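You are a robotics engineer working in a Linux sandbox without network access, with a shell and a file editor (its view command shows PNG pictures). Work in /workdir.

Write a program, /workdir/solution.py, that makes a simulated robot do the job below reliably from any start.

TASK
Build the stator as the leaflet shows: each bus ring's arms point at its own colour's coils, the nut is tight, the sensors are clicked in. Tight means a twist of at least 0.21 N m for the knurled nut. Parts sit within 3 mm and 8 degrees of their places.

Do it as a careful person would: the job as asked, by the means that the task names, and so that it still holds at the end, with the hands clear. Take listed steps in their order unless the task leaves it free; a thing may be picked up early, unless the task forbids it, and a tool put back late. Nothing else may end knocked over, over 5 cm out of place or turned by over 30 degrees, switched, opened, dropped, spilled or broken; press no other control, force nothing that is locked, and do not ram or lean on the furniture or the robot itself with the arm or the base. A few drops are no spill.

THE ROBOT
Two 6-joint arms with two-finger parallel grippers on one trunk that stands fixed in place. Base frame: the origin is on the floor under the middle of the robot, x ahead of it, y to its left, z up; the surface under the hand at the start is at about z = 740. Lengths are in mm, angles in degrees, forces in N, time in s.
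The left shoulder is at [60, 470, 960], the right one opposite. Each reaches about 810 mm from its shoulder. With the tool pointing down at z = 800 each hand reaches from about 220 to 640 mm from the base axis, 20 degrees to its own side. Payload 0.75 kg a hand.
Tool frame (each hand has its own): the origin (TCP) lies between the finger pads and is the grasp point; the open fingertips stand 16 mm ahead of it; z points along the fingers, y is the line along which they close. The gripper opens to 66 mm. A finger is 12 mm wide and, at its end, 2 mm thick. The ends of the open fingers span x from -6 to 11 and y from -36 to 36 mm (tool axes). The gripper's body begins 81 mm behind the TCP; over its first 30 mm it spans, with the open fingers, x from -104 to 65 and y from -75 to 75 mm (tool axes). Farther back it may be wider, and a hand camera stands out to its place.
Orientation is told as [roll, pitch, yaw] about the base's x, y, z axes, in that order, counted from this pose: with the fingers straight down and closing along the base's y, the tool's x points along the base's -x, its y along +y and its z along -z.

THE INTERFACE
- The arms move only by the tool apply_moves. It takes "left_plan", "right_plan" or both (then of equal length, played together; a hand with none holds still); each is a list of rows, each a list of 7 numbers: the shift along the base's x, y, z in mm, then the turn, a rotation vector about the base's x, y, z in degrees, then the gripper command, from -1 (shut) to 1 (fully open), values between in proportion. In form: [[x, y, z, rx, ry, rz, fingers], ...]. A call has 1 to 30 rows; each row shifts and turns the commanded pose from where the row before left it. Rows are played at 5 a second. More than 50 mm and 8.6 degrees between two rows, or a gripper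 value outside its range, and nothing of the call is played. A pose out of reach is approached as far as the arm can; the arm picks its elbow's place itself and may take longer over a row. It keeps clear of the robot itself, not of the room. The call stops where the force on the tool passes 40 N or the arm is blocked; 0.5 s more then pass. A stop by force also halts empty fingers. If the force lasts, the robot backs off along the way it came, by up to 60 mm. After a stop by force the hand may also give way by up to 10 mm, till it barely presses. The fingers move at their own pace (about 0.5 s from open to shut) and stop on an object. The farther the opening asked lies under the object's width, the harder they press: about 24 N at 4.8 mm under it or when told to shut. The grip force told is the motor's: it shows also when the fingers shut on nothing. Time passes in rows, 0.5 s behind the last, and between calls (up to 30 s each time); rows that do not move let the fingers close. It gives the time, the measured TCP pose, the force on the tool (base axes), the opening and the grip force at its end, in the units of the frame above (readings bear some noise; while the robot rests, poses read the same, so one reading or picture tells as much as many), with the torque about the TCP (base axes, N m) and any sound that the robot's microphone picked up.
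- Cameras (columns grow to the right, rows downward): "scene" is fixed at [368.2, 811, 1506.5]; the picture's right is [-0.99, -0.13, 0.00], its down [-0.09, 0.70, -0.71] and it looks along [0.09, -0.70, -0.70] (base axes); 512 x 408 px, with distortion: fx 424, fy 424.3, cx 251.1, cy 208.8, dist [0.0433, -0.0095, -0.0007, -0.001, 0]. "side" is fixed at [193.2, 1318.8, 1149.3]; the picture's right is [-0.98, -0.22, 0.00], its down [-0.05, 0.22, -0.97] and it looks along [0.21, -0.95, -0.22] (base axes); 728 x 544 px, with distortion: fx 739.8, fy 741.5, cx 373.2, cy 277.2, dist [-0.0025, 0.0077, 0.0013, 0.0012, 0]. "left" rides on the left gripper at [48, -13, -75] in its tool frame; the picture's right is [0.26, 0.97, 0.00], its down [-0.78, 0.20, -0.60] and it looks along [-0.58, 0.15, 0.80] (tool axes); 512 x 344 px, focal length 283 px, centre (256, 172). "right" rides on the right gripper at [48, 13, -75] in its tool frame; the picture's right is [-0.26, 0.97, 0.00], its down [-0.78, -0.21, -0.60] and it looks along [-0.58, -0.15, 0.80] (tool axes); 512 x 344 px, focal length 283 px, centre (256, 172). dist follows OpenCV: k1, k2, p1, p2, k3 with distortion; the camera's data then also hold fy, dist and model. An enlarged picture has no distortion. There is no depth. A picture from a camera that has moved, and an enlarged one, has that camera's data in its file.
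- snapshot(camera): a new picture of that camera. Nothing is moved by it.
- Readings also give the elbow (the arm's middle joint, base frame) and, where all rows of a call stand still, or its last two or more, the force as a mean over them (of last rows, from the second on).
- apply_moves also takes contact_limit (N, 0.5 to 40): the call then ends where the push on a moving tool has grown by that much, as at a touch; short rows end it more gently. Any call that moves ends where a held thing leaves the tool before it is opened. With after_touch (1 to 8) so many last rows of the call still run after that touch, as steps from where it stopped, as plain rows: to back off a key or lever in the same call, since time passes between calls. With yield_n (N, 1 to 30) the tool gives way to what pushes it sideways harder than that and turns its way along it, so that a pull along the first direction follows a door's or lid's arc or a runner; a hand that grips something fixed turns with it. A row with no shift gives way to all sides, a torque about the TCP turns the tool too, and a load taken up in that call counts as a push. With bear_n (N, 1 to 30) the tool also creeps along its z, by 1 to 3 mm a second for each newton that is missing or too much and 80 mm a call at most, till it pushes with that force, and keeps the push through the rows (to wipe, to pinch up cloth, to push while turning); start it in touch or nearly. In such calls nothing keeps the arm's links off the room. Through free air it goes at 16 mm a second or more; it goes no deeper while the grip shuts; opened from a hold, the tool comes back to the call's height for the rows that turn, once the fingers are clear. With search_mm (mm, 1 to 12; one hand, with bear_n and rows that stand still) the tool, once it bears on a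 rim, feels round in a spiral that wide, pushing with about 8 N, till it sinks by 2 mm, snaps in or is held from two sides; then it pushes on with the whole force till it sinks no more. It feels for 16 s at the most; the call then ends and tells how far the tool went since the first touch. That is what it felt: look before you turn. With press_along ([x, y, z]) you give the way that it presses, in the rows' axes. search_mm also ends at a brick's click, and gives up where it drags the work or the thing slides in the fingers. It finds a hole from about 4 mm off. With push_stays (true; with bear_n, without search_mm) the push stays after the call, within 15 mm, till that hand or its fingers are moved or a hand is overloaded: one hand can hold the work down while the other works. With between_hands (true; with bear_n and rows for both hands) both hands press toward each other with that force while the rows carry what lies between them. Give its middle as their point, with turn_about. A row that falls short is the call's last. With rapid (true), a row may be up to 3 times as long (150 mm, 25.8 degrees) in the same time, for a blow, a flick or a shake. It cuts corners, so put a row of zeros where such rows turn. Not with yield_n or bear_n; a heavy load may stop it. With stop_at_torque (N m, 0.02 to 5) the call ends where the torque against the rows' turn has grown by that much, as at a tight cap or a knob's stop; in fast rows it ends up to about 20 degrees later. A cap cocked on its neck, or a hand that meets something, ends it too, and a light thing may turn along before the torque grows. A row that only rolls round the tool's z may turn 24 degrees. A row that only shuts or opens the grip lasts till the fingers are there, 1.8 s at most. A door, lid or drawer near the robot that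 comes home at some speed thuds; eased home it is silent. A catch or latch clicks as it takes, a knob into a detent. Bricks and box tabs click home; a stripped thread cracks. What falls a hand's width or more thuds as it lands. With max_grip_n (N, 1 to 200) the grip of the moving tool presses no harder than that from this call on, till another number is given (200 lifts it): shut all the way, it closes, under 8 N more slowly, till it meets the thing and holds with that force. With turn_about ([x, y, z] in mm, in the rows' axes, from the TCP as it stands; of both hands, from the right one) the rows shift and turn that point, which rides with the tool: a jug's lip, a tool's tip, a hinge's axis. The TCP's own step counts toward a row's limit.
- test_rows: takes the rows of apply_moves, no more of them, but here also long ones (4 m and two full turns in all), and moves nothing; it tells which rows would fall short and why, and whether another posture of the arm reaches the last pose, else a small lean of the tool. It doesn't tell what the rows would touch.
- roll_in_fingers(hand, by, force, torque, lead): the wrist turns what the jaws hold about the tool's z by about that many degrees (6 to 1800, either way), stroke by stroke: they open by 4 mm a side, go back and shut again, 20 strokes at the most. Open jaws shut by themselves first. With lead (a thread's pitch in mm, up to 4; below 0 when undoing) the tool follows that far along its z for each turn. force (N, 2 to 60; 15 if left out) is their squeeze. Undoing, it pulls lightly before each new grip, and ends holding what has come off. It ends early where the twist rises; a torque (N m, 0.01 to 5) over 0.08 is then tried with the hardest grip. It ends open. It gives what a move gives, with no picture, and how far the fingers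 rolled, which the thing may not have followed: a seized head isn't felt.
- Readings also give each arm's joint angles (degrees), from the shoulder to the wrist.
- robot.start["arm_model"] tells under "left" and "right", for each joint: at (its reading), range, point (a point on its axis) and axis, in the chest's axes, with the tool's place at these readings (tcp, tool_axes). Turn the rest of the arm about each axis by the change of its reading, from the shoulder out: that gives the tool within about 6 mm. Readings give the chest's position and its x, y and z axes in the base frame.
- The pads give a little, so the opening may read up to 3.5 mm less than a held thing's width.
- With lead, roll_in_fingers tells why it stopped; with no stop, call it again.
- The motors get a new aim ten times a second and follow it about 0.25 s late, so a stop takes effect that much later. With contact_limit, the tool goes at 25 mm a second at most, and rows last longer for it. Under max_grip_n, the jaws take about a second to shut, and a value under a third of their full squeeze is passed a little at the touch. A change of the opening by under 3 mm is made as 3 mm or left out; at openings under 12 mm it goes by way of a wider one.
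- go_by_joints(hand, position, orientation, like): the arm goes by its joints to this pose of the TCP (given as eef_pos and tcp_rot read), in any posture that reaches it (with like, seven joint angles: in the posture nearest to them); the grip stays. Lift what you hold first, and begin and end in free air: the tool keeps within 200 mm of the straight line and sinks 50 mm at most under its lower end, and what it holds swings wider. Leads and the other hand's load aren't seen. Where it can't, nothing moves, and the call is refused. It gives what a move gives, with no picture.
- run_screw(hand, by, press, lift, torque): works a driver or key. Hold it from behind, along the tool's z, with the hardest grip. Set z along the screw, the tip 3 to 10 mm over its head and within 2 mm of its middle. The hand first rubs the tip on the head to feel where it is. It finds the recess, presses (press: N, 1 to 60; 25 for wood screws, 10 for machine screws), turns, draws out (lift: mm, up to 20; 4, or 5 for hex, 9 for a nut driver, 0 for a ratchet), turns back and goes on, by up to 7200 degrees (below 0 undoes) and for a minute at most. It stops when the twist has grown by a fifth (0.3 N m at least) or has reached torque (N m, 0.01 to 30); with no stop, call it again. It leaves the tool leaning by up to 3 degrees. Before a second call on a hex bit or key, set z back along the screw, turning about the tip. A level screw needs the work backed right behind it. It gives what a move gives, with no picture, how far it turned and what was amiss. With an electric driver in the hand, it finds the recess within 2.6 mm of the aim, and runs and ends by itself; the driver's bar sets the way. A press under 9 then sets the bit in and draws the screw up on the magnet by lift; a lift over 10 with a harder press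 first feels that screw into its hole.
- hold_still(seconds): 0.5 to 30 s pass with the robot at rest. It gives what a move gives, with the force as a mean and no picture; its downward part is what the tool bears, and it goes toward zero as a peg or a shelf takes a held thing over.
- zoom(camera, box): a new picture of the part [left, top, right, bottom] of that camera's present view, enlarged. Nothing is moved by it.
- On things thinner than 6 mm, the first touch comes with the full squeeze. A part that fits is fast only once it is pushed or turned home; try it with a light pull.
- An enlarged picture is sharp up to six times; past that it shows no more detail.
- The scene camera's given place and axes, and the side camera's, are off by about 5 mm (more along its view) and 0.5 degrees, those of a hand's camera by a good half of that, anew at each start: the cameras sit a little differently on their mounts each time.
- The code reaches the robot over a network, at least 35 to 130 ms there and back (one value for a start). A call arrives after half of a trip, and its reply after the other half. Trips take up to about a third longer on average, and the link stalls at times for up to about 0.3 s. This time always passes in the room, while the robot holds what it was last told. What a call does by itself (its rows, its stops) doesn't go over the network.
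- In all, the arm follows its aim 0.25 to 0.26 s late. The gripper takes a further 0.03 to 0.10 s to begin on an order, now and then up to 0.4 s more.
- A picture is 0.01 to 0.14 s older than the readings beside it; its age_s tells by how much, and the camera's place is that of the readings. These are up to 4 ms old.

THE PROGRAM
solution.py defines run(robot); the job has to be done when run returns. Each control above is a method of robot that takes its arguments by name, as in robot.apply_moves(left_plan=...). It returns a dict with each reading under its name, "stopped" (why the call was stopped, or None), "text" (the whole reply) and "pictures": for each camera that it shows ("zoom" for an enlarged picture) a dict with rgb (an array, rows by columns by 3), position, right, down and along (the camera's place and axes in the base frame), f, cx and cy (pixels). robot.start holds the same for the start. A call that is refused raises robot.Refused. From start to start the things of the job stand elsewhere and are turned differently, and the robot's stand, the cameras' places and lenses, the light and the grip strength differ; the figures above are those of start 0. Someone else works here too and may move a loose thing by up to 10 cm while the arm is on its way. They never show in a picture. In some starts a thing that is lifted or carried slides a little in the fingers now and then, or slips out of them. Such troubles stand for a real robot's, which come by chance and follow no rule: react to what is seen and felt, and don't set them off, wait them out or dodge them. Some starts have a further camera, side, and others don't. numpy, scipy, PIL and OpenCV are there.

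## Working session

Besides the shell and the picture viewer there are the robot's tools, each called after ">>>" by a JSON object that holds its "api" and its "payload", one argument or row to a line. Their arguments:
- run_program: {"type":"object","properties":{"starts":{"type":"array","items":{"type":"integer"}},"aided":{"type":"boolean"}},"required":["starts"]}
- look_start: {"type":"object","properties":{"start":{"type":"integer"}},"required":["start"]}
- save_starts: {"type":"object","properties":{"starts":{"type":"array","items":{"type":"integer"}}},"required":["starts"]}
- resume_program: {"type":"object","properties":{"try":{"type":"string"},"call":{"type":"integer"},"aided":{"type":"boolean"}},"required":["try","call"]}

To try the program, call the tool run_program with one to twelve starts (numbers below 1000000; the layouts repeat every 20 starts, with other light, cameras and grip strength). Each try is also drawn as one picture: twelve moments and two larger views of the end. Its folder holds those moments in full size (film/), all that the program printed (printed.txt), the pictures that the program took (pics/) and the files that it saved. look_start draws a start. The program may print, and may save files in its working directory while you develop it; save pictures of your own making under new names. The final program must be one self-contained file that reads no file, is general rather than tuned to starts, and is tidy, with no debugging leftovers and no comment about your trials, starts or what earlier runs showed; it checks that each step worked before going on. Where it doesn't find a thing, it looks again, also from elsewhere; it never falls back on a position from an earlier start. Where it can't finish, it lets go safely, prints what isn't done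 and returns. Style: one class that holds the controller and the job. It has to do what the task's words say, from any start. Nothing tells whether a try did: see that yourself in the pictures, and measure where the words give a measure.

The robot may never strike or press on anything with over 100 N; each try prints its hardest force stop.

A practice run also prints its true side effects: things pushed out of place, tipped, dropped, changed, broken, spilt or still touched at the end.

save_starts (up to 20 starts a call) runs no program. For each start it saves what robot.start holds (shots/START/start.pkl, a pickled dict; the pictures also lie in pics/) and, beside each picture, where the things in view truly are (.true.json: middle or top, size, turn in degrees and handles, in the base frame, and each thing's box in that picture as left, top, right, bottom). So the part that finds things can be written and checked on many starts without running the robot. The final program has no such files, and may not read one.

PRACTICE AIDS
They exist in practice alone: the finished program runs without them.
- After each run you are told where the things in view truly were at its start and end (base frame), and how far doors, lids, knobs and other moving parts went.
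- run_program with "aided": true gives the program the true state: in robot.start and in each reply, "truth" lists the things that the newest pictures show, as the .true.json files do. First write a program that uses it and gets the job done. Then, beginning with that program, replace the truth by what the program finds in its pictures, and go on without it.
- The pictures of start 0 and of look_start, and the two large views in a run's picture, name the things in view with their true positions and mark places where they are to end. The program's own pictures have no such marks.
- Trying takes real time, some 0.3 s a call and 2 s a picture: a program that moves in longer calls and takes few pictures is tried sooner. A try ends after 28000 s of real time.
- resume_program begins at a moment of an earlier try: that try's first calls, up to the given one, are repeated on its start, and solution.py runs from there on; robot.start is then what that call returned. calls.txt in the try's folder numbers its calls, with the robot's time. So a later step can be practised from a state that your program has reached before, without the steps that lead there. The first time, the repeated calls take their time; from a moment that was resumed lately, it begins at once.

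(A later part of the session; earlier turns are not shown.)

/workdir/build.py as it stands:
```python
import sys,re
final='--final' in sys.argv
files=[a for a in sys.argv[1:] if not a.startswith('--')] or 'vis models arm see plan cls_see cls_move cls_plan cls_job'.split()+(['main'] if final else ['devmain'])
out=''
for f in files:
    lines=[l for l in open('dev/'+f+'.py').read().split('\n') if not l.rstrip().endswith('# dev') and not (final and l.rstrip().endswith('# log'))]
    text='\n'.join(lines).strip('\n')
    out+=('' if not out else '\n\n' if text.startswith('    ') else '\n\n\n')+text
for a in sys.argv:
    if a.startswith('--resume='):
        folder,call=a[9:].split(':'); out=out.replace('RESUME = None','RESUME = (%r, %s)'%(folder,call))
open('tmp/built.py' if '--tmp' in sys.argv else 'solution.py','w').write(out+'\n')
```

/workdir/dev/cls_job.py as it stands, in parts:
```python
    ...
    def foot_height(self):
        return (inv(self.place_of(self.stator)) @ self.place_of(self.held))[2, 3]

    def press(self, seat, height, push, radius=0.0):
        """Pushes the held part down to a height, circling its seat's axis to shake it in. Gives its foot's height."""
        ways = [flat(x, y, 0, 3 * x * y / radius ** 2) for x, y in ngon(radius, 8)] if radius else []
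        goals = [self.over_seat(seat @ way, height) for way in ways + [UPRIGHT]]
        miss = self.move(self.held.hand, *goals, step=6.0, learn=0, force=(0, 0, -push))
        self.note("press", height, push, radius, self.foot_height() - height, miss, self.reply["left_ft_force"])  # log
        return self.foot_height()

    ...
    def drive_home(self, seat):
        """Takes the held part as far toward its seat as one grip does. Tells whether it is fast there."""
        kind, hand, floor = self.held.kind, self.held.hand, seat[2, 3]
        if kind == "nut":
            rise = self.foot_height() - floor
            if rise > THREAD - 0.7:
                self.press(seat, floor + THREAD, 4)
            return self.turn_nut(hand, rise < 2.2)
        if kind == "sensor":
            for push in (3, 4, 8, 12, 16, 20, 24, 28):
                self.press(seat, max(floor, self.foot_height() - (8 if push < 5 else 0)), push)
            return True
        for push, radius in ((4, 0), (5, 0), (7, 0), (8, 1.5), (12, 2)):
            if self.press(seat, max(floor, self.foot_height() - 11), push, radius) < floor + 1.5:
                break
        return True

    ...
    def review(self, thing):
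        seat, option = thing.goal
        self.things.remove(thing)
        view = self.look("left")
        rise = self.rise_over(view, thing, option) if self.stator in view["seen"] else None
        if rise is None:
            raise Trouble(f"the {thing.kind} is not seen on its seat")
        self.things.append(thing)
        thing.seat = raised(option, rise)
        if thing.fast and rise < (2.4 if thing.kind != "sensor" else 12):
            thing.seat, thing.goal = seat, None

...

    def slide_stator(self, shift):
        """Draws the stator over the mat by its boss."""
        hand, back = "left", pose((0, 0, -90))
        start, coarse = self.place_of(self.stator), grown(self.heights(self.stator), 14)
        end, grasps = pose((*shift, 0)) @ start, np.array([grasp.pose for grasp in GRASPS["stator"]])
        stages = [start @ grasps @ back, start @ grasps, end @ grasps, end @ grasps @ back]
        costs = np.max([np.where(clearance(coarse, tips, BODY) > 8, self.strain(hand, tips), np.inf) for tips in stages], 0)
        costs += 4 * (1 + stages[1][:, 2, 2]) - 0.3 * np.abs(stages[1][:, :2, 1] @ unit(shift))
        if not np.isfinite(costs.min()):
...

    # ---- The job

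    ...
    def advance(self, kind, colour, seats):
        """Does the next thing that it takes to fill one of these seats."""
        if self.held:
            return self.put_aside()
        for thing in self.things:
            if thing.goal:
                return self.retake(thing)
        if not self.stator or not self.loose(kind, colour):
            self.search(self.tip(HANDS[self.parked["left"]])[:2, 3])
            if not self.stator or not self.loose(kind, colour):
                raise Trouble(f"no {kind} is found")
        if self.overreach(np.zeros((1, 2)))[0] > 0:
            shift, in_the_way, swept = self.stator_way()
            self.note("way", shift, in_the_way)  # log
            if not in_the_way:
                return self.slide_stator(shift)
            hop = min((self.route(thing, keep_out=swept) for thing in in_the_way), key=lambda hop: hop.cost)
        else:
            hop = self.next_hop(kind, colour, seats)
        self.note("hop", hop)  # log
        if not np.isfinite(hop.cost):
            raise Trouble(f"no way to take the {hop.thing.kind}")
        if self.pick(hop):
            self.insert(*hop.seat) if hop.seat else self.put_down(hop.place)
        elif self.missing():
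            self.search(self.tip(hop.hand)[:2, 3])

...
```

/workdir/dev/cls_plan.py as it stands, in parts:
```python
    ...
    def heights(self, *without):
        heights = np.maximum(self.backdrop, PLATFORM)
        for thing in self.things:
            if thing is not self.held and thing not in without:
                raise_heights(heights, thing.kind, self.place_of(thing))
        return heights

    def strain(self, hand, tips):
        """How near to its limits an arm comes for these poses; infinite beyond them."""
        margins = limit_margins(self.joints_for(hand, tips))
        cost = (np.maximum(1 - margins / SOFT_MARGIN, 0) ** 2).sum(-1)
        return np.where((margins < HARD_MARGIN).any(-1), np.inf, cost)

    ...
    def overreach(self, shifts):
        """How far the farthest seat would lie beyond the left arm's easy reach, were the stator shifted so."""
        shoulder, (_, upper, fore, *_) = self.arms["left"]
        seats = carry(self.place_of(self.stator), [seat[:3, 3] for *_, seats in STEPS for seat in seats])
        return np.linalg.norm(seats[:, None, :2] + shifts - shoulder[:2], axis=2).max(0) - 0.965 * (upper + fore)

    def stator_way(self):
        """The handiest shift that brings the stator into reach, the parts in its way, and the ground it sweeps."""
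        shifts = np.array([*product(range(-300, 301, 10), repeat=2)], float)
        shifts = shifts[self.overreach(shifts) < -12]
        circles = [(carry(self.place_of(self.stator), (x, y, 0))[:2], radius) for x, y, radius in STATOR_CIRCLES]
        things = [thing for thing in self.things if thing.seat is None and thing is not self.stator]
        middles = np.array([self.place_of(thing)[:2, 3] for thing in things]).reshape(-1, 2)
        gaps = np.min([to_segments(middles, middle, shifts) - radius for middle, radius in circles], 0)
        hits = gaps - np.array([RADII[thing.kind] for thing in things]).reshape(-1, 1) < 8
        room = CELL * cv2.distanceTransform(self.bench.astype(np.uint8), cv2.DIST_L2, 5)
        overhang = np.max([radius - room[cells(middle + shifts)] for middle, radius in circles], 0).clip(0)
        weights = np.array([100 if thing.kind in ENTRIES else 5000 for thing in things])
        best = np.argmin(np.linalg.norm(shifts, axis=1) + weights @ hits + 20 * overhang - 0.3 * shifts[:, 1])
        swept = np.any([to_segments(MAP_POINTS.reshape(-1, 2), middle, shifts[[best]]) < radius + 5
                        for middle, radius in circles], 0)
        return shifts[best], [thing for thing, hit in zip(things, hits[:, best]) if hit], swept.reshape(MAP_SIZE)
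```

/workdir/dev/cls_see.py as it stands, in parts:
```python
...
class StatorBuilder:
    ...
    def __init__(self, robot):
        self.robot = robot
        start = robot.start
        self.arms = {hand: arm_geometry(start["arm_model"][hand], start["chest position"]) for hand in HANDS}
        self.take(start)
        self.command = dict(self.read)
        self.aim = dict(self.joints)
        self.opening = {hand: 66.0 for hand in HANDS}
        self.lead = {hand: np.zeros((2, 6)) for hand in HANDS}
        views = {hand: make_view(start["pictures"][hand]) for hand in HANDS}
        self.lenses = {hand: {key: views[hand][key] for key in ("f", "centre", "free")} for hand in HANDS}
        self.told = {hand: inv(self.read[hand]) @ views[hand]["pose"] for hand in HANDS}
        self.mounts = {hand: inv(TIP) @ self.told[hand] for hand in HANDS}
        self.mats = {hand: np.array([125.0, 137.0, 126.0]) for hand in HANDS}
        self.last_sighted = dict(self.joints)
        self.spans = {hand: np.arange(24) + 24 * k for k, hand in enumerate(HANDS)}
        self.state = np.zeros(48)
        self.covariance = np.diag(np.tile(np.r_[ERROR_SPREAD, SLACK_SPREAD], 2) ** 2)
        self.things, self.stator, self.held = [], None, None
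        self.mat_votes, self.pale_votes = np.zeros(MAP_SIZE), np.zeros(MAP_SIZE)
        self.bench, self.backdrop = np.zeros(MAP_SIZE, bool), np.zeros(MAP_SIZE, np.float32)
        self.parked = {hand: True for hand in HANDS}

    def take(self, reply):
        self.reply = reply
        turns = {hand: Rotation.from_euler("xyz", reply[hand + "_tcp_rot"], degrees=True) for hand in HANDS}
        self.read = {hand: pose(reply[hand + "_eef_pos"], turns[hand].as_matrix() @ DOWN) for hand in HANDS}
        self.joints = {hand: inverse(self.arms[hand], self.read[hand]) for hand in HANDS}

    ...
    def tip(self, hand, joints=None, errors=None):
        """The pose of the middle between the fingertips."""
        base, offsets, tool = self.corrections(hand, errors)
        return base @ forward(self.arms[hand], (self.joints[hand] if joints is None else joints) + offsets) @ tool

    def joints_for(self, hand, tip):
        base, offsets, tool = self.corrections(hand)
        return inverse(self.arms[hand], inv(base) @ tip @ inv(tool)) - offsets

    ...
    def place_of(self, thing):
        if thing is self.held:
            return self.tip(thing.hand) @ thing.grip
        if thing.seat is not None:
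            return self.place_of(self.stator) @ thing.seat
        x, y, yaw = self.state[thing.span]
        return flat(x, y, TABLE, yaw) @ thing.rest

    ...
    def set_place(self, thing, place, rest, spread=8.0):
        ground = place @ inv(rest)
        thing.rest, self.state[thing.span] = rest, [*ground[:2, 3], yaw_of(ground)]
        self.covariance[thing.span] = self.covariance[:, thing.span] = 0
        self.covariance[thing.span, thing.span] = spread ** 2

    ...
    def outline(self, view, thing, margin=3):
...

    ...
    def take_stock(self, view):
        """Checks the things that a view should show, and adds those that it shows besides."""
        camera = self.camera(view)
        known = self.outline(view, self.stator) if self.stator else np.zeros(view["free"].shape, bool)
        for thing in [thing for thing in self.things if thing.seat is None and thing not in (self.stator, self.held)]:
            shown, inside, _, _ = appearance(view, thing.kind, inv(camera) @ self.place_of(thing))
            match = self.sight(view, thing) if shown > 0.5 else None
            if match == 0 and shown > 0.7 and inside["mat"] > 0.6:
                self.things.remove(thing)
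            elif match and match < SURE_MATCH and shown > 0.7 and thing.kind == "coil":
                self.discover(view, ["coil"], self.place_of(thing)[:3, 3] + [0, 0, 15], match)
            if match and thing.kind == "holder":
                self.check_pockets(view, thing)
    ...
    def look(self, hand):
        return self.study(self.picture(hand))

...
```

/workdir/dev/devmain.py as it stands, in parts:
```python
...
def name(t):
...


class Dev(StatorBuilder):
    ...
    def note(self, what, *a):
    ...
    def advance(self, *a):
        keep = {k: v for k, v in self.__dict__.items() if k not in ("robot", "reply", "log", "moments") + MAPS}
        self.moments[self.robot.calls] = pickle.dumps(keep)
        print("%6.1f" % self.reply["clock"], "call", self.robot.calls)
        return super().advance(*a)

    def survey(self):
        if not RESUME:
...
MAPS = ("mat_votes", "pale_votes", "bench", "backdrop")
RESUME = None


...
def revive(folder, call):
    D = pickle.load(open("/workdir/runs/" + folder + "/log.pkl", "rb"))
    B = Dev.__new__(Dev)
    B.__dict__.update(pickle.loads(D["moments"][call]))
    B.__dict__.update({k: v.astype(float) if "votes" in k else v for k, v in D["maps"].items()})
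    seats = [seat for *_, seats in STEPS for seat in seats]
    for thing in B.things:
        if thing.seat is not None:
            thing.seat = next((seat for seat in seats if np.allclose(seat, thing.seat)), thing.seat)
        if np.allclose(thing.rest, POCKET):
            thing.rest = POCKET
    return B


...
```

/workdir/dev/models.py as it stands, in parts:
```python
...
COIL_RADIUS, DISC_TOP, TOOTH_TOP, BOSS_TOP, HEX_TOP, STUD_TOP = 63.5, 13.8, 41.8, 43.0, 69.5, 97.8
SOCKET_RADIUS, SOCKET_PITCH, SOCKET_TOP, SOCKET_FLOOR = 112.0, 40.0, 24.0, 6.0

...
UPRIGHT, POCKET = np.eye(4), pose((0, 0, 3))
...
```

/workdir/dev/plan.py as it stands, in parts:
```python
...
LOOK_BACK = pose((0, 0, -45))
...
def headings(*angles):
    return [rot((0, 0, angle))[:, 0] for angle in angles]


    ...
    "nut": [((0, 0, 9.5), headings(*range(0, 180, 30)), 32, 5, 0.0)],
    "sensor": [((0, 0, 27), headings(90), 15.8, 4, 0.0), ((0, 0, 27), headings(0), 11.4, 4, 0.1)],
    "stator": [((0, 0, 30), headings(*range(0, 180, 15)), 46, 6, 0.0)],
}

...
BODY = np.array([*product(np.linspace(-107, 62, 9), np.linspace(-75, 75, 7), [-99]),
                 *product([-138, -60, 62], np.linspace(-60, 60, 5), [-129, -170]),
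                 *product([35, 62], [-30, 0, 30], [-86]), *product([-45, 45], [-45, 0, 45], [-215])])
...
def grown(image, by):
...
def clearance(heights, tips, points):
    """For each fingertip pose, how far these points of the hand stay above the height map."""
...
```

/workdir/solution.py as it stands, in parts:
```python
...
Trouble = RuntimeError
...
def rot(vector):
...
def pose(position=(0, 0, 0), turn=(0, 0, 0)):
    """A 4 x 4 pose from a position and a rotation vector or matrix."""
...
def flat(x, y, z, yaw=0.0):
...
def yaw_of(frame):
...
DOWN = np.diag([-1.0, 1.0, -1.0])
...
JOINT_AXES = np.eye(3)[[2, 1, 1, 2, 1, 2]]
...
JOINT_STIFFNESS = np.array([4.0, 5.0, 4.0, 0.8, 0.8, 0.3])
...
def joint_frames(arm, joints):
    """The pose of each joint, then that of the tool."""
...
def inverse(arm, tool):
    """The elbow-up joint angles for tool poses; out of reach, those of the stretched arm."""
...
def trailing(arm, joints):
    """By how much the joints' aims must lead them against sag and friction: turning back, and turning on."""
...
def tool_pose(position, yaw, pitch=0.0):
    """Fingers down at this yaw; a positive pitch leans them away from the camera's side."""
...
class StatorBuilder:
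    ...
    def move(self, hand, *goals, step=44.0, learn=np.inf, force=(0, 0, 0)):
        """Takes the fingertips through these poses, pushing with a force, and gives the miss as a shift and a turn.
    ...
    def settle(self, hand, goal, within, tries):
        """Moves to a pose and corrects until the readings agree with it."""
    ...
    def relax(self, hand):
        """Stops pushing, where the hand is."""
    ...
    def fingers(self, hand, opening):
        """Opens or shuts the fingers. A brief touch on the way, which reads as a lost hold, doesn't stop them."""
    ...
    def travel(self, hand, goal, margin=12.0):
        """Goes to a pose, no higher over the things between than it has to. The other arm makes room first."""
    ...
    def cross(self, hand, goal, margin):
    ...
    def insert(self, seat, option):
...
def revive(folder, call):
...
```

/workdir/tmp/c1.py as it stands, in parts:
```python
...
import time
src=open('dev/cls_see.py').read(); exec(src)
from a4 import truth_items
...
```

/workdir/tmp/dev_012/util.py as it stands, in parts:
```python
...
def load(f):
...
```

```bash
cd /workdir; for s in 0 2 ; do echo == $s; grep -v "discover\|mount" runs/022_start$s/out.txt | cut -c1-330 | head -42; done
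```

```text
== 0
  23.1     stator 1 0.57 [-1. -5. -7. -6. -3.  8. -3. -6. -8. -6. -3.  0.]
  23.1   view 1 left tip [306.1  48.1 941.2] seen 6 missing [('coil', 'red'), ('coil', 'yellow'), ('coil', 'blue'), ('ring', 'red'), ('ring', 'yellow'), ('ring', 'blue'), ('washer', None), ('nut', None), ('sensor', None)]
  23.1   view 2 left tip [423.1 264.8 942.7] seen 6 missing [('coil', 'red'), ('coil', 'yellow'), ('coil', 'blue'), ('ring', 'yellow'), ('washer', None), ('nut', None), ('sensor', None)]
  23.1   view 3 left tip [305.8  51.6 944.3] seen 9 missing [('coil', 'red'), ('coil', 'blue'), ('ring', 'yellow'), ('washer', None), ('nut', None), ('sensor', None)]
  23.1   view 4 left tip [385.3 385.9 944.1] seen 7 missing [('coil', 'red'), ('washer', None), ('nut', None), ('sensor', None)]
  23.1     pocket 5 0 0.86 {'mat': 0.26, 'dark': 0.74}
  23.1     pocket 5 36 0.85 {'mat': 0.28, 'dark': 0.72}
  23.1   view 5 right tip [ 428.6 -255.9  938.3] seen 11 missing [('sensor', None)]
  23.1     pocket 6 -36 0.64 {'mat': 1.0}
  23.1     pocket 6 0 0.67 {'mat': 1.0}
  23.1     pocket 6 36 0.67 {'mat': 1.0}
  23.1   view 6 right tip [ 305.2 -225.5  942.6] seen 8 missing []
  23.1   view 7 right tip [ 407.3 -468.9  941.7] seen 1 missing []
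  23.1     pocket 8 -36 0.95 {'dark': 1.0}
  23.1     pocket 8 0 0.96 {'dark': 1.0}
  23.1     pocket 8 36 0.93 {'dark': 1.0}
  23.1   view 8 right tip [ 471.3 -357.5  938.8] seen 6 missing []
  23.1 call 19
  23.1     way [-190.   20.] []
  40.1     sight 9 stator#0 0.67 846 [-0.1  0.   2.  -0.1 -0.2 -0.1] 5
  40.1   view 9 left tip [529.1  64.2 846.5] seen 3 missing []
  49.9   TROUBLE stopped in row 3 (left hand): the force on the tool passed its limit at 40 N (the readings are from after the stop); the commanded pose is now the measured one
  54.0   view 10 left tip [357.  172.4 941.7] seen 8 missing []
  54.0 call 34
  54.0     way [-190.   20.] []
  59.9     sight 11 stator#0 0.71 1157 [ 2.4 -0.5 -0.1 -0.  -0.5 -0.1] 4
  59.9   view 11 left tip [535.8  68.5 849. ] seen 2 missing []
  69.7   TROUBLE stopped in row 3 (left hand): the force on the tool passed its limit at 40 N (the readings are from after the stop); the commanded pose is now the measured one
  77.5   view 12 left tip [355.4 174.4 940.6] seen 8 missing []
  77.5 call 48
  77.5     way [-180.   20.] []
  80.0     sight 13 stator#0 0.68 847 [-0.2  0.1  0.6  0.  -0.1 -0.1] 1
  80.0   view 13 left tip [531.8  72.  848.2] seen 5 missing []
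  89.6   TROUBLE stopped in row 3 (left hand): the force on the tool passed its limit at 40 N (the readings are from after the stop); the commanded pose is now the measured one
  94.0   view 14 left tip [357.9 172.  941.1] seen 8 missing []
  94.0 call 62
  94.0     way [-180.   20.] []
  96.6     sight 15 stator#0 0.69 840 [-0.2  0.   0.3  0.  -0.  -0.1] 1
  96.6   view 15 left tip [530.8  72.9 848.9] seen 5 missing []
 106.8   TROUBLE stopped in row 3 (left hand): the force on the tool passed its limit at 40 N (the readings are from after the stop); the commanded pose is now the measured one
 111.2   view 16 left tip [356.8 171.7 940.4] seen 8 missing []
 111.2 call 76
== 2
  25.4     stator 1 0.62 [ 4. -1.  0. -1. -3. -4. -7. -7. -8. -6. -6. -3.]
  25.4   view 1 left tip [305.4  52.3 944.9] seen 8 missing [('coil', 'red'), ('coil', 'yellow'), ('coil', 'blue'), ('ring', 'red'), ('ring', 'yellow'), ('ring', 'blue'), ('washer', None), ('nut', None), ('sensor', None)]
  25.4   view 2 left tip [423.2 259.7 942.6] seen 4 missing [('coil', 'red'), ('coil', 'yellow'), ('coil', 'blue'), ('ring', 'yellow'), ('ring', 'blue'), ('washer', None), ('nut', None), ('sensor', None)]
  25.4     pocket 3 0 0.82 {'mat': 0.87, 'dark': 0.13}
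  25.4     pocket 3 36 0.76 {'mat': 0.88, 'dark': 0.12}
  25.4   view 3 left tip [304.2  49.2 940.9] seen 12 missing [('coil', 'red'), ('coil', 'blue'), ('ring', 'yellow'), ('ring', 'blue')]
  25.4   view 4 left tip [531.1 345.3 942.8] seen 6 missing [('coil', 'red'), ('coil', 'blue'), ('ring', 'yellow')]
  25.4     pocket 5 -36 1.00 {'dark': 1.0}
  25.4     pocket 5 0 1.00 {'dark': 1.0}
  25.4     pocket 5 36 0.87 {'other': 0.19, 'dark': 0.77}
  25.4   view 5 right tip [ 421.4 -259.3  941.7] seen 4 missing [('coil', 'red'), ('coil', 'blue'), ('ring', 'yellow')]
  25.4     pocket 6 -36 0.77 {'mat': 0.73, 'dark': 0.27}
  25.4     pocket 6 0 0.76 {'mat': 0.79, 'dark': 0.21}
  25.4     pocket 6 36 0.73 {'mat': 0.84, 'dark': 0.16}
  25.4   view 6 right tip [ 298.7 -228.7  944.6] seen 6 missing [('coil', 'red'), ('coil', 'blue'), ('ring', 'yellow')]
  25.4   view 7 right tip [ 398.9 -466.   938.8] seen 0 missing [('coil', 'red'), ('coil', 'blue'), ('ring', 'yellow')]
  25.4   view 8 right tip [ 464.5 -360.1  941.5] seen 2 missing [('coil', 'red'), ('coil', 'blue'), ('ring', 'yellow')]
  39.8   view 9 left tip [309.5 537.5 939.3] seen 4 missing []
  39.8 call 22
  39.8     way [-30.  40.] ['yellow coil#5']
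  39.8 HOP yellow coil#5 [321. 248. 740.] left cost 1.04 grasp 5 42 tilt 0 -> (array([260., 240., 740.]), 'up 1.0')
  45.9     sight 10 yellow coil#5 0.75 214 [-0.  -3.  -0.6 -1.3 -0.3  0.8] 20
  45.9   view 10 left tip [320.7 249.1 793.4] seen 4 missing []
  49.4     shut left yellow coil#5 42 41.0 [ 0.8 -1.2  0.4  0.2  0.3 -0. ]
  54.2     grip 11 yellow coil#5 0.65 243 [ 0.2 -0.4 -0.5 -2.2  0.6 -0.5]
  54.2   view 11 left tip [259.1 240.6 771.7] seen 2 missing []
  57.5     down yellow coil#5 1 [ 0.7 -0.3  0.4 -0.1 -0.2  0.2]
  60.5 call 36
  60.5     way [-30.  40.] []
  62.9     sight 12 stator#0 0.69 1028 [ 0.3 -0.1  0.8  0.  -0.2  0.2] 3
  62.9   view 12 left tip [455.5 161.1 853.3] seen 2 missing []
  74.0   TROUBLE stopped in row 4 (left hand): the force on the tool passed its limit at 40 N (the readings are from after the stop); the commanded pose is now the measured one
  80.2   view 13 left tip [357.2 297.3 941.9] seen 6 missing []
  80.2 call 51
  80.2     way [-20.  40.] []
  84.6     sight 14 stator#0 0.70 1019 [ 0.  -0.1  0.4  0.  -0.1  0. ] 1
  84.6   view 14 left tip [451.  164.8 853.1] seen 2 missing []
  95.0   TROUBLE stopped in row 4 (left hand): the force on the tool passed its limit at 40 N (the readings are from after the stop); the commanded pose is now the measured one
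 101.1   view 15 left tip [356.1 300.3 941.8] seen 6 missing []
 101.1 call 65
 101.1     way [-20.  30.] []
 105.3     sight 16 stator#0 0.69 1027 [ 0.  -0.4  0.2 -0.   0.   0. ] 0
```

```bash
cd /workdir; cat > tmp/f1.py <<'E'
import sys; sys.path.insert(0,'tmp'); sys.path.insert(0,'.')
import pickle, numpy as np
import solution as S
from solution import *
B=revive('022_start0',19)
arm=B.arms['left']; print(arm)
def reading(q,dq):
    *fr,tool=joint_frames(arm,q)
    J=np.array([np.r_[np.cross(f[:3,:3]@a,tool[:3,3]-f[:3,3])/1000,f[:3,:3]@a] for f,a in zip(fr,JOINT_AXES)]).T
    lo,hi=trailing(arm,q); tau=(hi-lo)/2*JOINT_STIFFNESS*np.sign(dq)
    return -np.linalg.solve(J.T,tau)
for d in (660,600,540,500):
  for tilt in (0,20,35,50,60):
    T=lambda d: pose((60+d,470,780),rot((0,-tilt,0))@DOWN)
    q=inverse(arm,T(d)); q2=inverse(arm,T(d-1))
    print(d,tilt,q,reading(q,(q2-q).round(5)))
# observed readings at the ends of free moves
D=pickle.load(open('runs/022_start15/log.pkl','rb'))
M=[m for m in D['log'] if m['what']=='move' and m['hand']=='left' and m['learn']>5]
for lo,hi in ((18,35),(35,50),(50,70),(70,100),(100,150)):
    F=np.array([np.linalg.norm(m['force']) for m in M if lo<m['q'][2]<=hi])
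    if len(F): print(lo,hi,len(F),np.percentile(F,[50,90,100]))
E
python3 tmp/f1.py; grep drag runs/022_start*/out.txt
```

```text
(array([ 59.9, 470. , 959.8]), (0, np.float64(305.89481852427645), np.float64(299.9666814831274), 0, 0, np.float64(199.73667665203607)))
660 0 [ 0.  88.3  0.   0.  91.7  0. ] [-1.2e+17 -0.0e+00 -3.5e+15 -0.0e+00 -2.3e+16  0.0e+00]
660 20 [ 0.  77.  24.7  0.  58.3  0. ] [64.5 -0.  -7.8 -0.  11.7  0. ]
660 35 [ 0.  66.2 51.5  0.  27.3  0. ] [29.8 -0.  -9.5 -0.   3.9  0. ]
660 50 [ 0.  63.4 65.5  0.   1.1  0. ] [ 22.1  -0.  -10.8  -0.    1.3   0. ]
660 60 [  0.   64.3  70.9 180.   15.2 180. ] [ 19.4   0.  -11.7  -0.    0.   -0. ]
600 0 [ 0.  80.5 15.4  0.  84.1  0. ] [104.2  -0.   -5.2  -0.   20.9   0. ]
600 20 [ 0.  60.8 57.2  0.  41.9  0. ] [27.  -0.  -8.2 -0.   4.6  0. ]
600 35 [ 0.  55.6 73.4  0.  16.   0. ] [20.1 -0.  -9.2 -0.   2.4  0. ]
600 50 [  0.   55.   84.1 180.    9.1 180. ] [ 16.2   0.  -10.4  -0.    0.6  -0. ]
600 60 [  0.   57.   88.4 180.   25.3 180. ] [ 14.4   0.  -11.2  -0.   -0.4  -0. ]
540 0 [ 0.  61.3 53.7  0.  65.   0. ] [29.  -0.  -7.5 -0.   5.9  0. ]
540 20 [ 0.  50.6 77.7  0.  31.7  0. ] [19.2 -0.  -8.2 -0.   3.2  0. ]
540 35 [ 0.  47.4 90.7  0.   6.9  0. ] [15.5 -0.  -9.1 -0.   1.6  0. ]
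540 50 [  0.   48.4  99.7 180.   18.1 180. ] [ 12.8   0.  -10.1  -0.    0.2  -0. ]
540 60 [  0.   51.3 103.4 180.   34.7 180. ] [ 11.2   0.  -10.8  -0.   -0.6  -0. ]
500 0 [ 0.  53.8 68.6  0.  57.6  0. ] [22.3 -0.  -7.7 -0.   4.6  0. ]
500 20 [ 0.  45.  89.1  0.  26.   0. ] [16.4 -0.  -8.2 -0.   2.6  0. ]
500 35 [  0.   42.6 100.9   0.    1.5   0. ] [13.5 -0.  -9.  -0.   1.3  0. ]
500 50 [  0.   44.6 109.2 180.   23.8 180. ] [ 11.   0. -10.  -0.   0.  -0.]
500 60 [  0.   48.3 112.5 180.   40.8 180. ] [  9.5   0.  -10.6  -0.   -0.8  -0. ]
18 35 24 [10.4 18.3 23.4]
35 50 41 [ 8.6 17.2 23.1]
50 70 64 [ 5.7 13.2 17.3]
70 100 57 [ 6.9 10.8 14.1]
100 150 27 [ 6.3  8.8 10.8]
```

```bash
cd /workdir; for s in 1 4 2; do echo == $s; awk '/HOP sensor/{f=1} f' runs/022_start$s/out.txt | grep "press\|EXTRA\|seated\|cost inf" | cut -c1-130 | head -26; done; grep -h EXTRA runs/022_start*/out.txt | cut -c8- | sort | uniq -c
```

```text
== 1
 982.1     press 21.0 5 0 -1.3 [ 0.4 -0.1 -1.3 -0.1 -0.   0.1] [2.5, -3.9, 4.8]
 983.1     press 11.7 3 0.0 3.8 [ 0.8 -0.6  3.8 -0.2 -0.1 -0.4] [-1.9, 0.2, 16.8]
 984.1   EXTRA {'heard': 'snap'}
 984.1     press 7.5 4 0.0 6.9 [ 0.7 -0.5  6.9 -0.2 -0.2 -0.4] [-4.8, 6.9, 24.5]
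 984.9     press 14.4 8 0.0 0.1 [ 0.5 -0.3  0.1 -0.  -0.2 -0.4] [-3.0, 3.3, 10.4]
 985.7     press 14.5 12 0.0 -0.1 [ 0.5 -0.4 -0.1 -0.  -0.2 -0.4] [0.2, -0.1, 14.8]
 986.5     press 14.4 16 0.0 -0.1 [ 0.4 -0.3 -0.1  0.1  0.1 -0.2] [-2.2, 2.0, 17.3]
 987.3     press 14.3 20 0.0 0.1 [ 0.4 -0.4  0.1 -0.  -0.  -0.2] [6.7, -8.3, 11.5]
 988.1     press 14.4 24 0.0 0.1 [ 0.1 -0.4  0.1 -0.2 -0.2 -0.3] [9.1, -9.2, 11.8]
 988.9     press 14.5 28 0.0 -0.2 [-0.  -0.5 -0.2 -0.1 -0.  -0.3] [-1.7, 0.6, 25.7]
 992.2     seated 96 sensor#6 0.55 60 [-0.2  0.   7.1 -0.  -0.2  0.1] 0.76
1072.0     press 21.0 5 0 0.3 [-0.3  0.5  0.3 -0.1 -0.1 -0. ] [0.9, -0.5, 7.2]
1074.5     press 21.0 5 1.5 0.0 [-0.1  0.3  0.  -0.2  0.  -0.1] [-3.4, 3.0, 4.3]
1077.3     press 21.0 5 2.5 -2.0 [ 0.4  0.  -2.  -0.2 -0.1  0.1] [-1.4, 2.2, -0.8]
1078.3     press 11.0 3 0.0 3.4 [ 0.9 -0.4  3.4  0.  -0.3  0.3] [-3.1, 4.5, 10.3]
1079.3   EXTRA {'heard': 'snap'}
1079.3     press 6.4 4 0.0 6.9 [ 0.6 -0.5  6.9 -0.3 -0.3 -0. ] [-5.7, 7.4, 20.3]
1080.1     press 13.3 8 0.0 0.1 [ 0.5 -0.4  0.1 -0.3 -0.2 -0.1] [-1.7, 2.8, 10.7]
1081.1     press 13.4 12 0.0 -0.1 [ 0.4 -0.4 -0.1  0.   0.1 -0.1] [-0.3, 0.5, 14.2]
1081.9     press 13.4 16 0.0 0.1 [ 0.2 -0.3  0.1  0.  -0.2 -0. ] [7.9, -9.2, 6.2]
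1082.7     press 13.4 20 0.0 -0.2 [ 0.  -0.1 -0.2 -0.2 -0.3 -0. ] [7.3, -9.0, 6.5]
1083.5     press 13.2 24 0.0 -0.2 [ 0.  -0.1 -0.2 -0.2 -0.3 -0. ] [-0.9, 1.4, 21.6]
1084.3     press 13.0 28 0.0 0.0 [ 0.  -0.1  0.  -0.2 -0.3 -0. ] [1.6, -1.1, 28.1]
1087.6     seated 103 sensor#14 0.55 63 [-0.2 -0.   7.  -0.  -0.2  0.4] 0.77
1087.6 HOP sensor#19 [ 655. -171.  745.] left cost inf grasp 0 15.8 tilt 38 -> (array([400.,   0., 740.]), 'up 1.0')
1099.9 HOP sensor#19 [ 655. -171.  745.] left cost inf grasp 0 15.8 tilt 38 -> (array([400.,   0., 740.]), 'up 1.0')
== 4
 940.2     press 21.0 5 0 2.1 [ 0.8  1.   2.1 -0.2 -0.2  0.2] [-5.0, 4.4, 18.9]
 942.9     press 21.0 5 1.5 -3.6 [-0.3  1.5 -3.6  0.3  0.2  0.1] [-1.7, 4.5, 2.7]
 944.0   EXTRA {'heard': 'snap'}
 944.0     press 9.4 3 0.0 5.8 [ 1.2  1.1  5.8  0.2 -0.1  0.3] [-5.4, 5.2, 28.1]
 945.0     press 7.1 4 0.0 7.1 [ 1.5  1.   7.1 -0.  -0.4  0.3] [-8.5, 8.2, 34.4]
 945.9     press 14.2 8 0.0 0.0 [ 1.3  1.1  0.  -0.  -0.3  0.3] [-5.2, 7.2, 19.3]
 946.8     press 14.2 12 0.0 -0.1 [ 1.1  1.1 -0.1  0.1  0.1  0.3] [-4.8, 6.7, 19.6]
 947.6     press 14.2 16 0.0 0.1 [ 1.   1.3  0.1 -0.  -0.2  0.3] [7.8, -3.5, 6.6]
 948.5     press 14.2 20 0.0 -0.2 [ 1.1  1.1 -0.2 -0.1 -0.1  0.3] [-1.5, 3.4, 22.1]
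 949.3     press 14.1 24 0.0 -0.2 [ 1.1  1.1 -0.2  0.   0.1  0.3] [-0.8, 2.8, 28.4]
 950.2     press 13.9 28 0.0 0.1 [ 1.   1.1  0.1  0.  -0.   0.2] [8.3, -4.7, 16.8]
 953.7     seated 90 sensor#6 0.61 74 [ 0.   0.2  6.4  0.2  0.6 -0.7] 0.78
1030.9     press 21.0 5 0 -2.5 [-1.1 -0.4 -2.5 -0.1  0.2  0.2] [2.8, -2.1, 4.9]
1032.0   EXTRA {'heard': 'snap'}
1032.0     press 10.5 3 0.0 1.7 [-0.9 -0.8  1.7  0.  -0.1  0.1] [-2.0, 0.7, 16.2]
1033.0     press 6.0 4 0.0 5.5 [ 0.1 -0.6  5.5 -0.1 -0.4  0.1] [-3.3, 3.3, 24.8]
1033.9     press 11.5 8 0.0 0.1 [ 0.3 -0.5  0.1  0.1  0.   0.2] [-4.7, 5.8, 11.8]
1034.7     press 11.6 12 0.0 0.1 [ 0.2 -0.5  0.1  0.   0.   0.1] [5.3, -5.3, 7.3]
1035.6     press 11.7 16 0.0 -0.0 [ 0.  -0.4 -0.  -0.3 -0.2  0.1] [7.2, -8.3, 6.3]
1036.4     press 11.7 20 0.0 -0.2 [ 0.  -0.5 -0.2 -0.1 -0.1  0.1] [-1.1, 0.8, 20.3]
1037.3     press 11.5 24 0.0 -0.1 [ 0.  -0.5 -0.1  0.1 -0.1 -0.1] [-0.4, 1.6, 20.5]
1038.2     press 11.4 28 0.0 0.0 [-0.1 -0.5  0.  -0.4  0.2  0.1] [10.1, -9.5, 15.9]
1041.4     seated 97 sensor#21 0.61 76 [-0.1 -0.3  7.2 -0.5 -0.  -0.7] 0.76
1041.4 HOP sensor#7 [ 579. -159.  745.] left cost inf grasp 0 15.8 tilt 38 -> (array([420.,  20., 740.]), 'up 1.0')
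1055.1 HOP sensor#7 [ 579. -159.  745.] left cost inf grasp 0 15.8 tilt 38 -> (array([420.,  20., 740.]), 'up 1.0')
1068.3 HOP sensor#7 [ 579. -159.  745.] left cost inf grasp 0 15.8 tilt 38 -> (array([420.,  20., 740.]), 'up 1.0')
== 2
1002.9     press 21.0 5 0 -2.9 [-0.2  0.7 -2.9  0.2 -0.1  0.3] [2.8, -1.5, 4.4]
1003.9     press 10.1 3 0.0 6.1 [ 0.7  0.2  6.1  0.1 -0.2  0. ] [-8.1, 5.1, 14.3]
1004.9   EXTRA {'heard': 'snap'}
1004.9     press 8.2 4 0.0 7.0 [ 1.2  0.5  7.  -0.1 -0.4  0.1] [1.8, -1.2, 20.0]
1005.7     press 15.2 8 0.0 0.1 [ 1.   0.6  0.1 -0.  -0.4  0. ] [-8.3, 5.2, 10.4]
1006.5     press 15.3 12 0.0 0.0 [ 1.1  0.6 -0.  -0.1 -0.3  0.1] [-7.6, 5.5, 13.0]
1007.3     press 15.3 16 0.0 -0.1 [ 1.1  0.6 -0.1 -0.1 -0.3  0.1] [5.1, -3.0, 18.7]
1008.1     press 15.2 20 0.0 -0.0 [ 1.2  0.6 -0.  -0.1 -0.2  0. ] [5.7, -2.9, 22.6]
1008.9     press 15.2 24 0.0 -0.1 [ 1.3  0.6 -0.1 -0.1 -0.2  0. ] [7.7, -3.6, 25.8]
1009.7     press 15.1 28 0.0 -0.1 [ 1.4  0.6 -0.1 -0.1 -0.2  0. ] [8.9, -5.1, 33.3]
1012.9     seated 106 sensor#13 0.58 62 [-0.3 -0.   6.6 -0.  -0.7  0. ] 0.84
1068.1     press 21.0 5 0 -2.6 [ 0.5  0.3 -2.6 -0.4 -0.1  0.4] [6.7, -2.4, 6.0]
1069.1     press 10.4 3 0.0 3.4 [ 0.8  0.1  3.4 -0.3 -0.2  0.1] [-11.9, 6.5, 10.1]
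1070.1     press 6.0 4 0.0 7.5 [ 1.1 -0.1  7.5 -0.3 -0.3  0.5] [-9.7, 5.2, 17.0]
1071.0     press 13.5 8 0.0 0.1 [ 0.9 -0.2  0.1 -0.1 -0.  -0. ] [-3.0, 2.1, 11.8]
1071.8     press 13.6 12 0.0 0.3 [ 0.4 -0.   0.3 -0.1  0.1  0.4] [18.8, -9.0, 4.0]
1072.6     press 13.9 16 0.0 0.1 [ 0.3  0.2  0.2 -0.3 -0.3  0.4] [17.7, -10.2, 6.2]
1073.5   EXTRA {'heard': 'snap'}
1073.5     press 14.1 20 0.0 -1.5 [ 0.9  0.2 -1.5 -0.1 -0.1  0.3] [-6.5, 4.0, 19.6]
1074.3     press 12.6 24 0.0 0.0 [ 0.9  0.2  0.  -0.1 -0.   0.2] [2.5, 0.5, 23.0]
1075.1     press 12.6 28 0.0 0.2 [ 0.1 -0.1  0.2 -0.3 -0.3  0.2] [22.7, -11.9, 14.9]
1078.1     seated 111 sensor#15 0.62 62 [ 0.  -0.   7.8 -0.2 -0.1 -0.1] 0.79
1078.1 HOP sensor#7 [531. -43. 745.] left cost inf grasp 0 15.8 tilt 38 -> (array([280., 160., 740.]), 'up 1.0')
1088.4 HOP sensor#7 [531. -43. 745.] left cost inf grasp 0 15.8 tilt 38 -> (array([280., 160., 740.]), 'up 1.0')
1100.7 HOP sensor#7 [531. -43. 745.] left cost inf grasp 0 15.8 tilt 38 -> (array([280., 160., 740.]), 'up 1.0')
END seated 19 pics 114 cpu 127
      9   EXTRA {'heard': 'snap'}
```

```bash
cd /workdir; grep -n -B8 -A22 "TROUBLE" runs/022_start15/out.txt | cut -c1-200; cat runs/022_start15/calls.txt | head -5; grep -h "TROUBLE" runs/022_start{1,2,4}/out.txt | cut -c8-70 | sort | uniq -c
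```

```text
371- 702.5     pocket 83 36 0.89 {'mat': 0.42, 'dark': 0.58}
372- 702.5   view 83 left tip [454.4 141.9 847.1] seen 3 missing [('washer', None)]
373- 702.5     seated 83 washer#16 0.77 154 [0.1 0.1 1.1 0.1 0.1 0.1] 0.53
374- 702.5 call 440
375- 702.5 HOP nut#13 [ 648. -108.  740.] right cost 2.30 grasp 89 32 tilt 40 -> (array([400.,   0., 740.]), 'up 1.0')
376- 710.6     sight 84 nut#13 0.85 110 [ 1.4  0.4  0.7  0.1 -0.6 -0.6] 3
377- 710.6   view 84 right tip [ 625.8 -123.4  779.9] seen 1 missing []
378- 714.4     shut right nut#13 32 30.5 [-0.4 -0.7 -0.8 -0.1  0.3 -0.1]
379: 717.5   TROUBLE stopped in row 1 (right hand): the held thing left the tool; the commanded pose is now the measured one
380- 723.2     pocket 85 -36 0.82 {'mat': 0.49, 'dark': 0.51}
381- 723.2     pocket 85 0 0.91 {'other': 0.25, 'mat': 0.3, 'pale': 0.17, 'dark': 0.28}
382- 723.2     pocket 85 36 0.89 {'mat': 0.14, 'dark': 0.86}
383- 723.2     discover 85 nut [ 649. -120.] 0.88 yellow [0.88, 1.0, 0.0, 1.0, 1.08]
384- 723.2   view 85 right tip [ 409.2 -122.7  939.6] seen 6 missing []
385- 723.2 call 453
386- 723.2 HOP nut#25 [ 647. -122.  740.] right cost 2.00 grasp 90 32 tilt 30 -> (array([400.,   0., 740.]), 'up 1.0')
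387- 727.0     sight 86 nut#25 0.88 101 [ 1.2  0.6  0.2  0.1 -0.6  1.8] 2
388- 727.0   view 86 right tip [ 627.7 -134.9  782.2] seen 1 missing []
389- 731.7     shut right nut#25 32 30.5 [-0.1  0.2  0.3  0.1 -0.  -0.1]
390- 734.9     grip 87 nut#25 0.81 94 [-1.2 -0.5 -4.3  0.1  0.2 -0.2]
391- 734.9   view 87 right tip [398.8   4.3 767.6] seen 3 missing []
392- 737.6     down nut#25 1 [ 0.3 -0.7  1.2 -0.2  0.  -0.2]
393- 740.8 call 467
394- 740.8 HOP nut#25 [400.  -1. 740.] left cost 0.03 grasp 104 32 tilt 0 -> ('seat', array([ 0.,  0., 78.]))
395- 749.6     sight 88 nut#25 0.69 94 [-0.5  0.1 -1.   0.6  0.3  2.3] 3
396- 749.6   view 88 left tip [401.7  -0.7 784.9] seen 1 missing []
397- 755.4     shut left nut#25 32 30.5 [ 0.3  0.   0.1  0.1  0.2 -0. ]
398- 761.0     grip 89 nut#25 0.73 87 [-0.1 -0.4  0.6 -1.1  1.  -0.5]
399- 761.0     sight 89 stator#0 0.63 1404 [ 0.1 -0.   0.2 -0.2 -0.2  0.1] 5
400- 761.0   view 89 left tip [451.5 143.2 854.3] seen 2 missing []
401- 763.8     aligned nut#25 [-0.9 -0.  -1.4 -0.   0.8 -0.2]
1 2.1 s go_by_joints
2 3.9 s go_by_joints
3 7.2 s apply_moves
4 7.3 s snapshot
5 9.6 s apply_moves
     19   TROUBLE no way to take the sensor
      3   TROUBLE stopped in row 4 (left hand): the force on the tool p
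      1   TROUBLE stopped in row 5 (left hand): the force on the tool p
      1   TROUBLE stopped in row 5 (left hand): the held thing left the
```

```bash
cd /workdir; cp -r dev tmp/dev_022; python3 - <<'E'
import re
p='dev/cls_job.py'; s=open(p).read()
a=s.index('    def slide_stator'); b=s.index('    # ---- The job')
s=s[:a]+'''    def slide_stator(self, angle, distance):
        """Draws the stator over the mat by a tooth. The hand swings upright meanwhile, which spares the elbow."""
        hand, tooth = "left", flat(0, 0, 0, angle) @ pose((67, 0, 38))
        grasps = np.array([[tooth @ pose(turn=(0, tilt, 0)) @ tool_pose((0, 0, -9), yaw) for tilt in range(46)]
                           for yaw in (0, 180)])
        tips = self.place_of(self.stator) @ grasps
        strains = self.strain(hand, tips) + self.strain(hand, tips @ LOOK_BACK)
        costs = strains - self.joints_for(hand, tips)[..., 2] / 15
        costs[clearance(grown(self.heights(), 14), tips.reshape(-1, 4, 4), BODY).reshape(2, -1) < 8] = np.inf
        side, tilt = np.unravel_index(np.argmin(costs), costs.shape)
        if not np.isfinite(costs.min()):
            raise Trouble("the stator is out of reach")
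        self.opening[hand] = 32.0
        self.travel(hand, tips[side, tilt] @ LOOK_BACK)
        self.see_stator()
        start = self.place_of(self.stator)
        tips, way = start @ grasps[side, :tilt + 1], (start @ tooth)[:3, 0]
        self.settle(hand, tips[-1] @ pose((0, 0, -22)), 1.5, 3)
        miss = self.settle(hand, tips[-1], 2.0, 2)
        self.note("tooth", tilt, side, miss, self.joints[hand])  # log
        if np.linalg.norm(miss[:3]) > 5 or not 20 < self.fingers(hand, 0) < 29:
            raise Trouble("the grip on the stator missed")
        elbow = self.joints[hand][2]
        try:
            for run in np.linspace(0, distance, int(distance / 12) + 2)[1:]:
                goals = pose(run * way) @ tips
                lean = np.abs(self.joints_for(hand, goals)[:, 2] - elbow + run / 40)
                best = np.argmin(np.where(np.isfinite(self.strain(hand, goals)), lean, 999))
                miss = self.move(hand, goals[best], step=6.0, learn=0, force=14 * way + [0, 0, 3])
                self.note("drag", run, best, miss, self.reply["left_ft_force"], self.reply["left_opening"], self.joints[hand])  # log
        finally:
            self.relax(hand)
            run = (self.tip(hand) @ pose((0, 0, -9)) - start @ tooth)[:3, 3] @ way
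            self.set_place(self.stator, pose(run * way) @ start, UPRIGHT, 4.0)
            self.fingers(hand, 32)
            self.move(hand, self.tip(hand) @ LOOK_BACK, step=20.0)
        self.see_stator()

    def see_stator(self):
        if self.stator not in self.look("left")["seen"]:
            raise Trouble("the stator is not seen")

'''+s[b:]
s=s.replace('''            shift, in_the_way, swept = self.stator_way()
            self.note("way", shift, in_the_way)  # log
            if not in_the_way:
                return self.slide_stator(shift)
''','''            pull, in_the_way, swept = self.stator_way()
            self.note("way", pull, in_the_way)  # log
            if not in_the_way:
                return self.slide_stator(*pull)
''')
s=s.replace('''            for push in (3, 4, 8, 12, 16, 20, 24, 28):
                self.press(seat, max(floor, self.foot_height() - (8 if push < 5 else 0)), push)
            return True
''','''            self.sounds = ""
            for push in (3, 8, 13, 18, 22):
                self.press(seat, floor - 2, push)
                if "snap" in self.sounds:
                    return True
            return False
''')
s=s.replace('rise < (2.4 if thing.kind != "sensor" else 12)','rise < 2.4')
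open(p,'w').write(s)

p='dev/cls_plan.py'; s=open(p).read()
s=s.replace('''        """The handiest shift that brings the stator into reach, the parts in its way, and the ground it sweeps."""
        shifts = np.array([*product(range(-300, 301, 10), repeat=2)], float)
        shifts = shifts[self.overreach(shifts) < -12]
''','''        """The handiest pull that brings the stator into reach, the parts in its way, and the ground it sweeps."""
        pulls = np.array([*product(range(15, 360, 30), range(20, 400, 10))])
        shifts = pulls[:, 1:] * np.array(headings(*pulls[:, 0] + yaw_of(self.place_of(self.stator))))[:, :2]
        beyond = self.overreach(shifts)
        pulls, shifts = (one[beyond <= max(-12, beyond.min())] for one in (pulls, shifts))
''')
s=s.replace("return shifts[best], [thing","return pulls[best], [thing")
open(p,'w').write(s)

p='dev/plan.py'; s=open(p).read()
s=s.replace('''    "sensor": [((0, 0, 27), headings(90), 15.8, 4, 0.0), ((0, 0, 27), headings(0), 11.4, 4, 0.1)],
    "stator": [((0, 0, 30), headings(*range(0, 180, 15)), 46, 6, 0.0)],
''','''    "sensor": [((0, 0, 27), headings(90), 15.8, 4, 0.0), ((0, 0, 27), headings(0), 11.4, 4, 0.1),
               ((0, 0, 17), [(0, 0, 1)], 33.9, 4, 0.4)],
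''')
open(p,'w').write(s)
p='dev/models.py'; s=open(p).read()
s=s.replace("112.0, 40.0, 24.0, 6.0","112.0, 40.0, 24.0, 12.8")
open(p,'w').write(s)
p='dev/cls_see.py'; s=open(p).read()
s=s.replace('''        self.take(start)
''','''        self.sounds = ""
        self.take(start)
''')
s=s.replace('''        self.reply = reply
''','''        self.reply = reply
        self.sounds += reply.get("heard") or ""
''')
s=s.replace('''        known = self.outline(view, self.stator) if self.stator else np.zeros(view["free"].shape, bool)
''','''        known = np.zeros(view["free"].shape, bool)
        for thing in self.things:
            if thing is self.stator or thing.seat is not None:
                known |= self.outline(view, thing)
''')
open(p,'w').write(s)
p='dev/devmain.py'; s=open(p).read()
s=s.replace('''    B.__dict__.update(pickle.loads(D["moments"][call]))
''','''    B.sounds = ""
    B.__dict__.update(pickle.loads(D["moments"][call]))
''')
s=s.replace('''        print("%6.1f" % self.reply["clock"], "call", self.robot.calls)
''','''        print("%6.1f" % self.reply["clock"], "call", self.robot.calls)
        if self.robot.calls > STOP_AT:
            raise SystemExit
''').replace("RESUME = None","RESUME = None\nSTOP_AT = 99999")
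open(p,'w').write(s)
s=open('build.py').read()
s=s.replace("open('tmp/built.py'","""    if a.startswith('--stop='):
        out=out.replace('STOP_AT = 99999','STOP_AT = '+a[7:])
open('tmp/built.py'""")
open('build.py','w').write(s)
E
python3 build.py --resume=022_start0:19 --stop=40; cat > tmp/f2.py <<'E'
import sys; sys.path.insert(0,'.')
from solution import *
import glob
for s in (0,2,5,7,14):
    D=pickle.load(open(f'runs/022_start{s}/log.pkl','rb'))
    B=revive(f'022_start{s}',min(D['moments']))
    pull,inway,sw=B.stator_way(); print(s,B.place_of(B.stator)[:2,3],pull,[name(t) for t in inway])
E
python3 tmp/f2.py
```

```text
0 [548.4  40. ] [345 160] ['yellow coil#2', 'blue ring#9']
2 [457.4 159.5] [135  50] ['yellow coil#5']
5 [521.8 105.5] [165 150] ['yellow coil#2']
7 [485.3  78.7] [345  90] ['yellow coil#2']
14 [573.9  43.5] [315 170] ['yellow coil#3', 'blue ring#5', 'red coil#6', 'yellow coil#8']
```

```bash
cd /workdir; python3 build.py --stop=125
```

```text
(no output)
```

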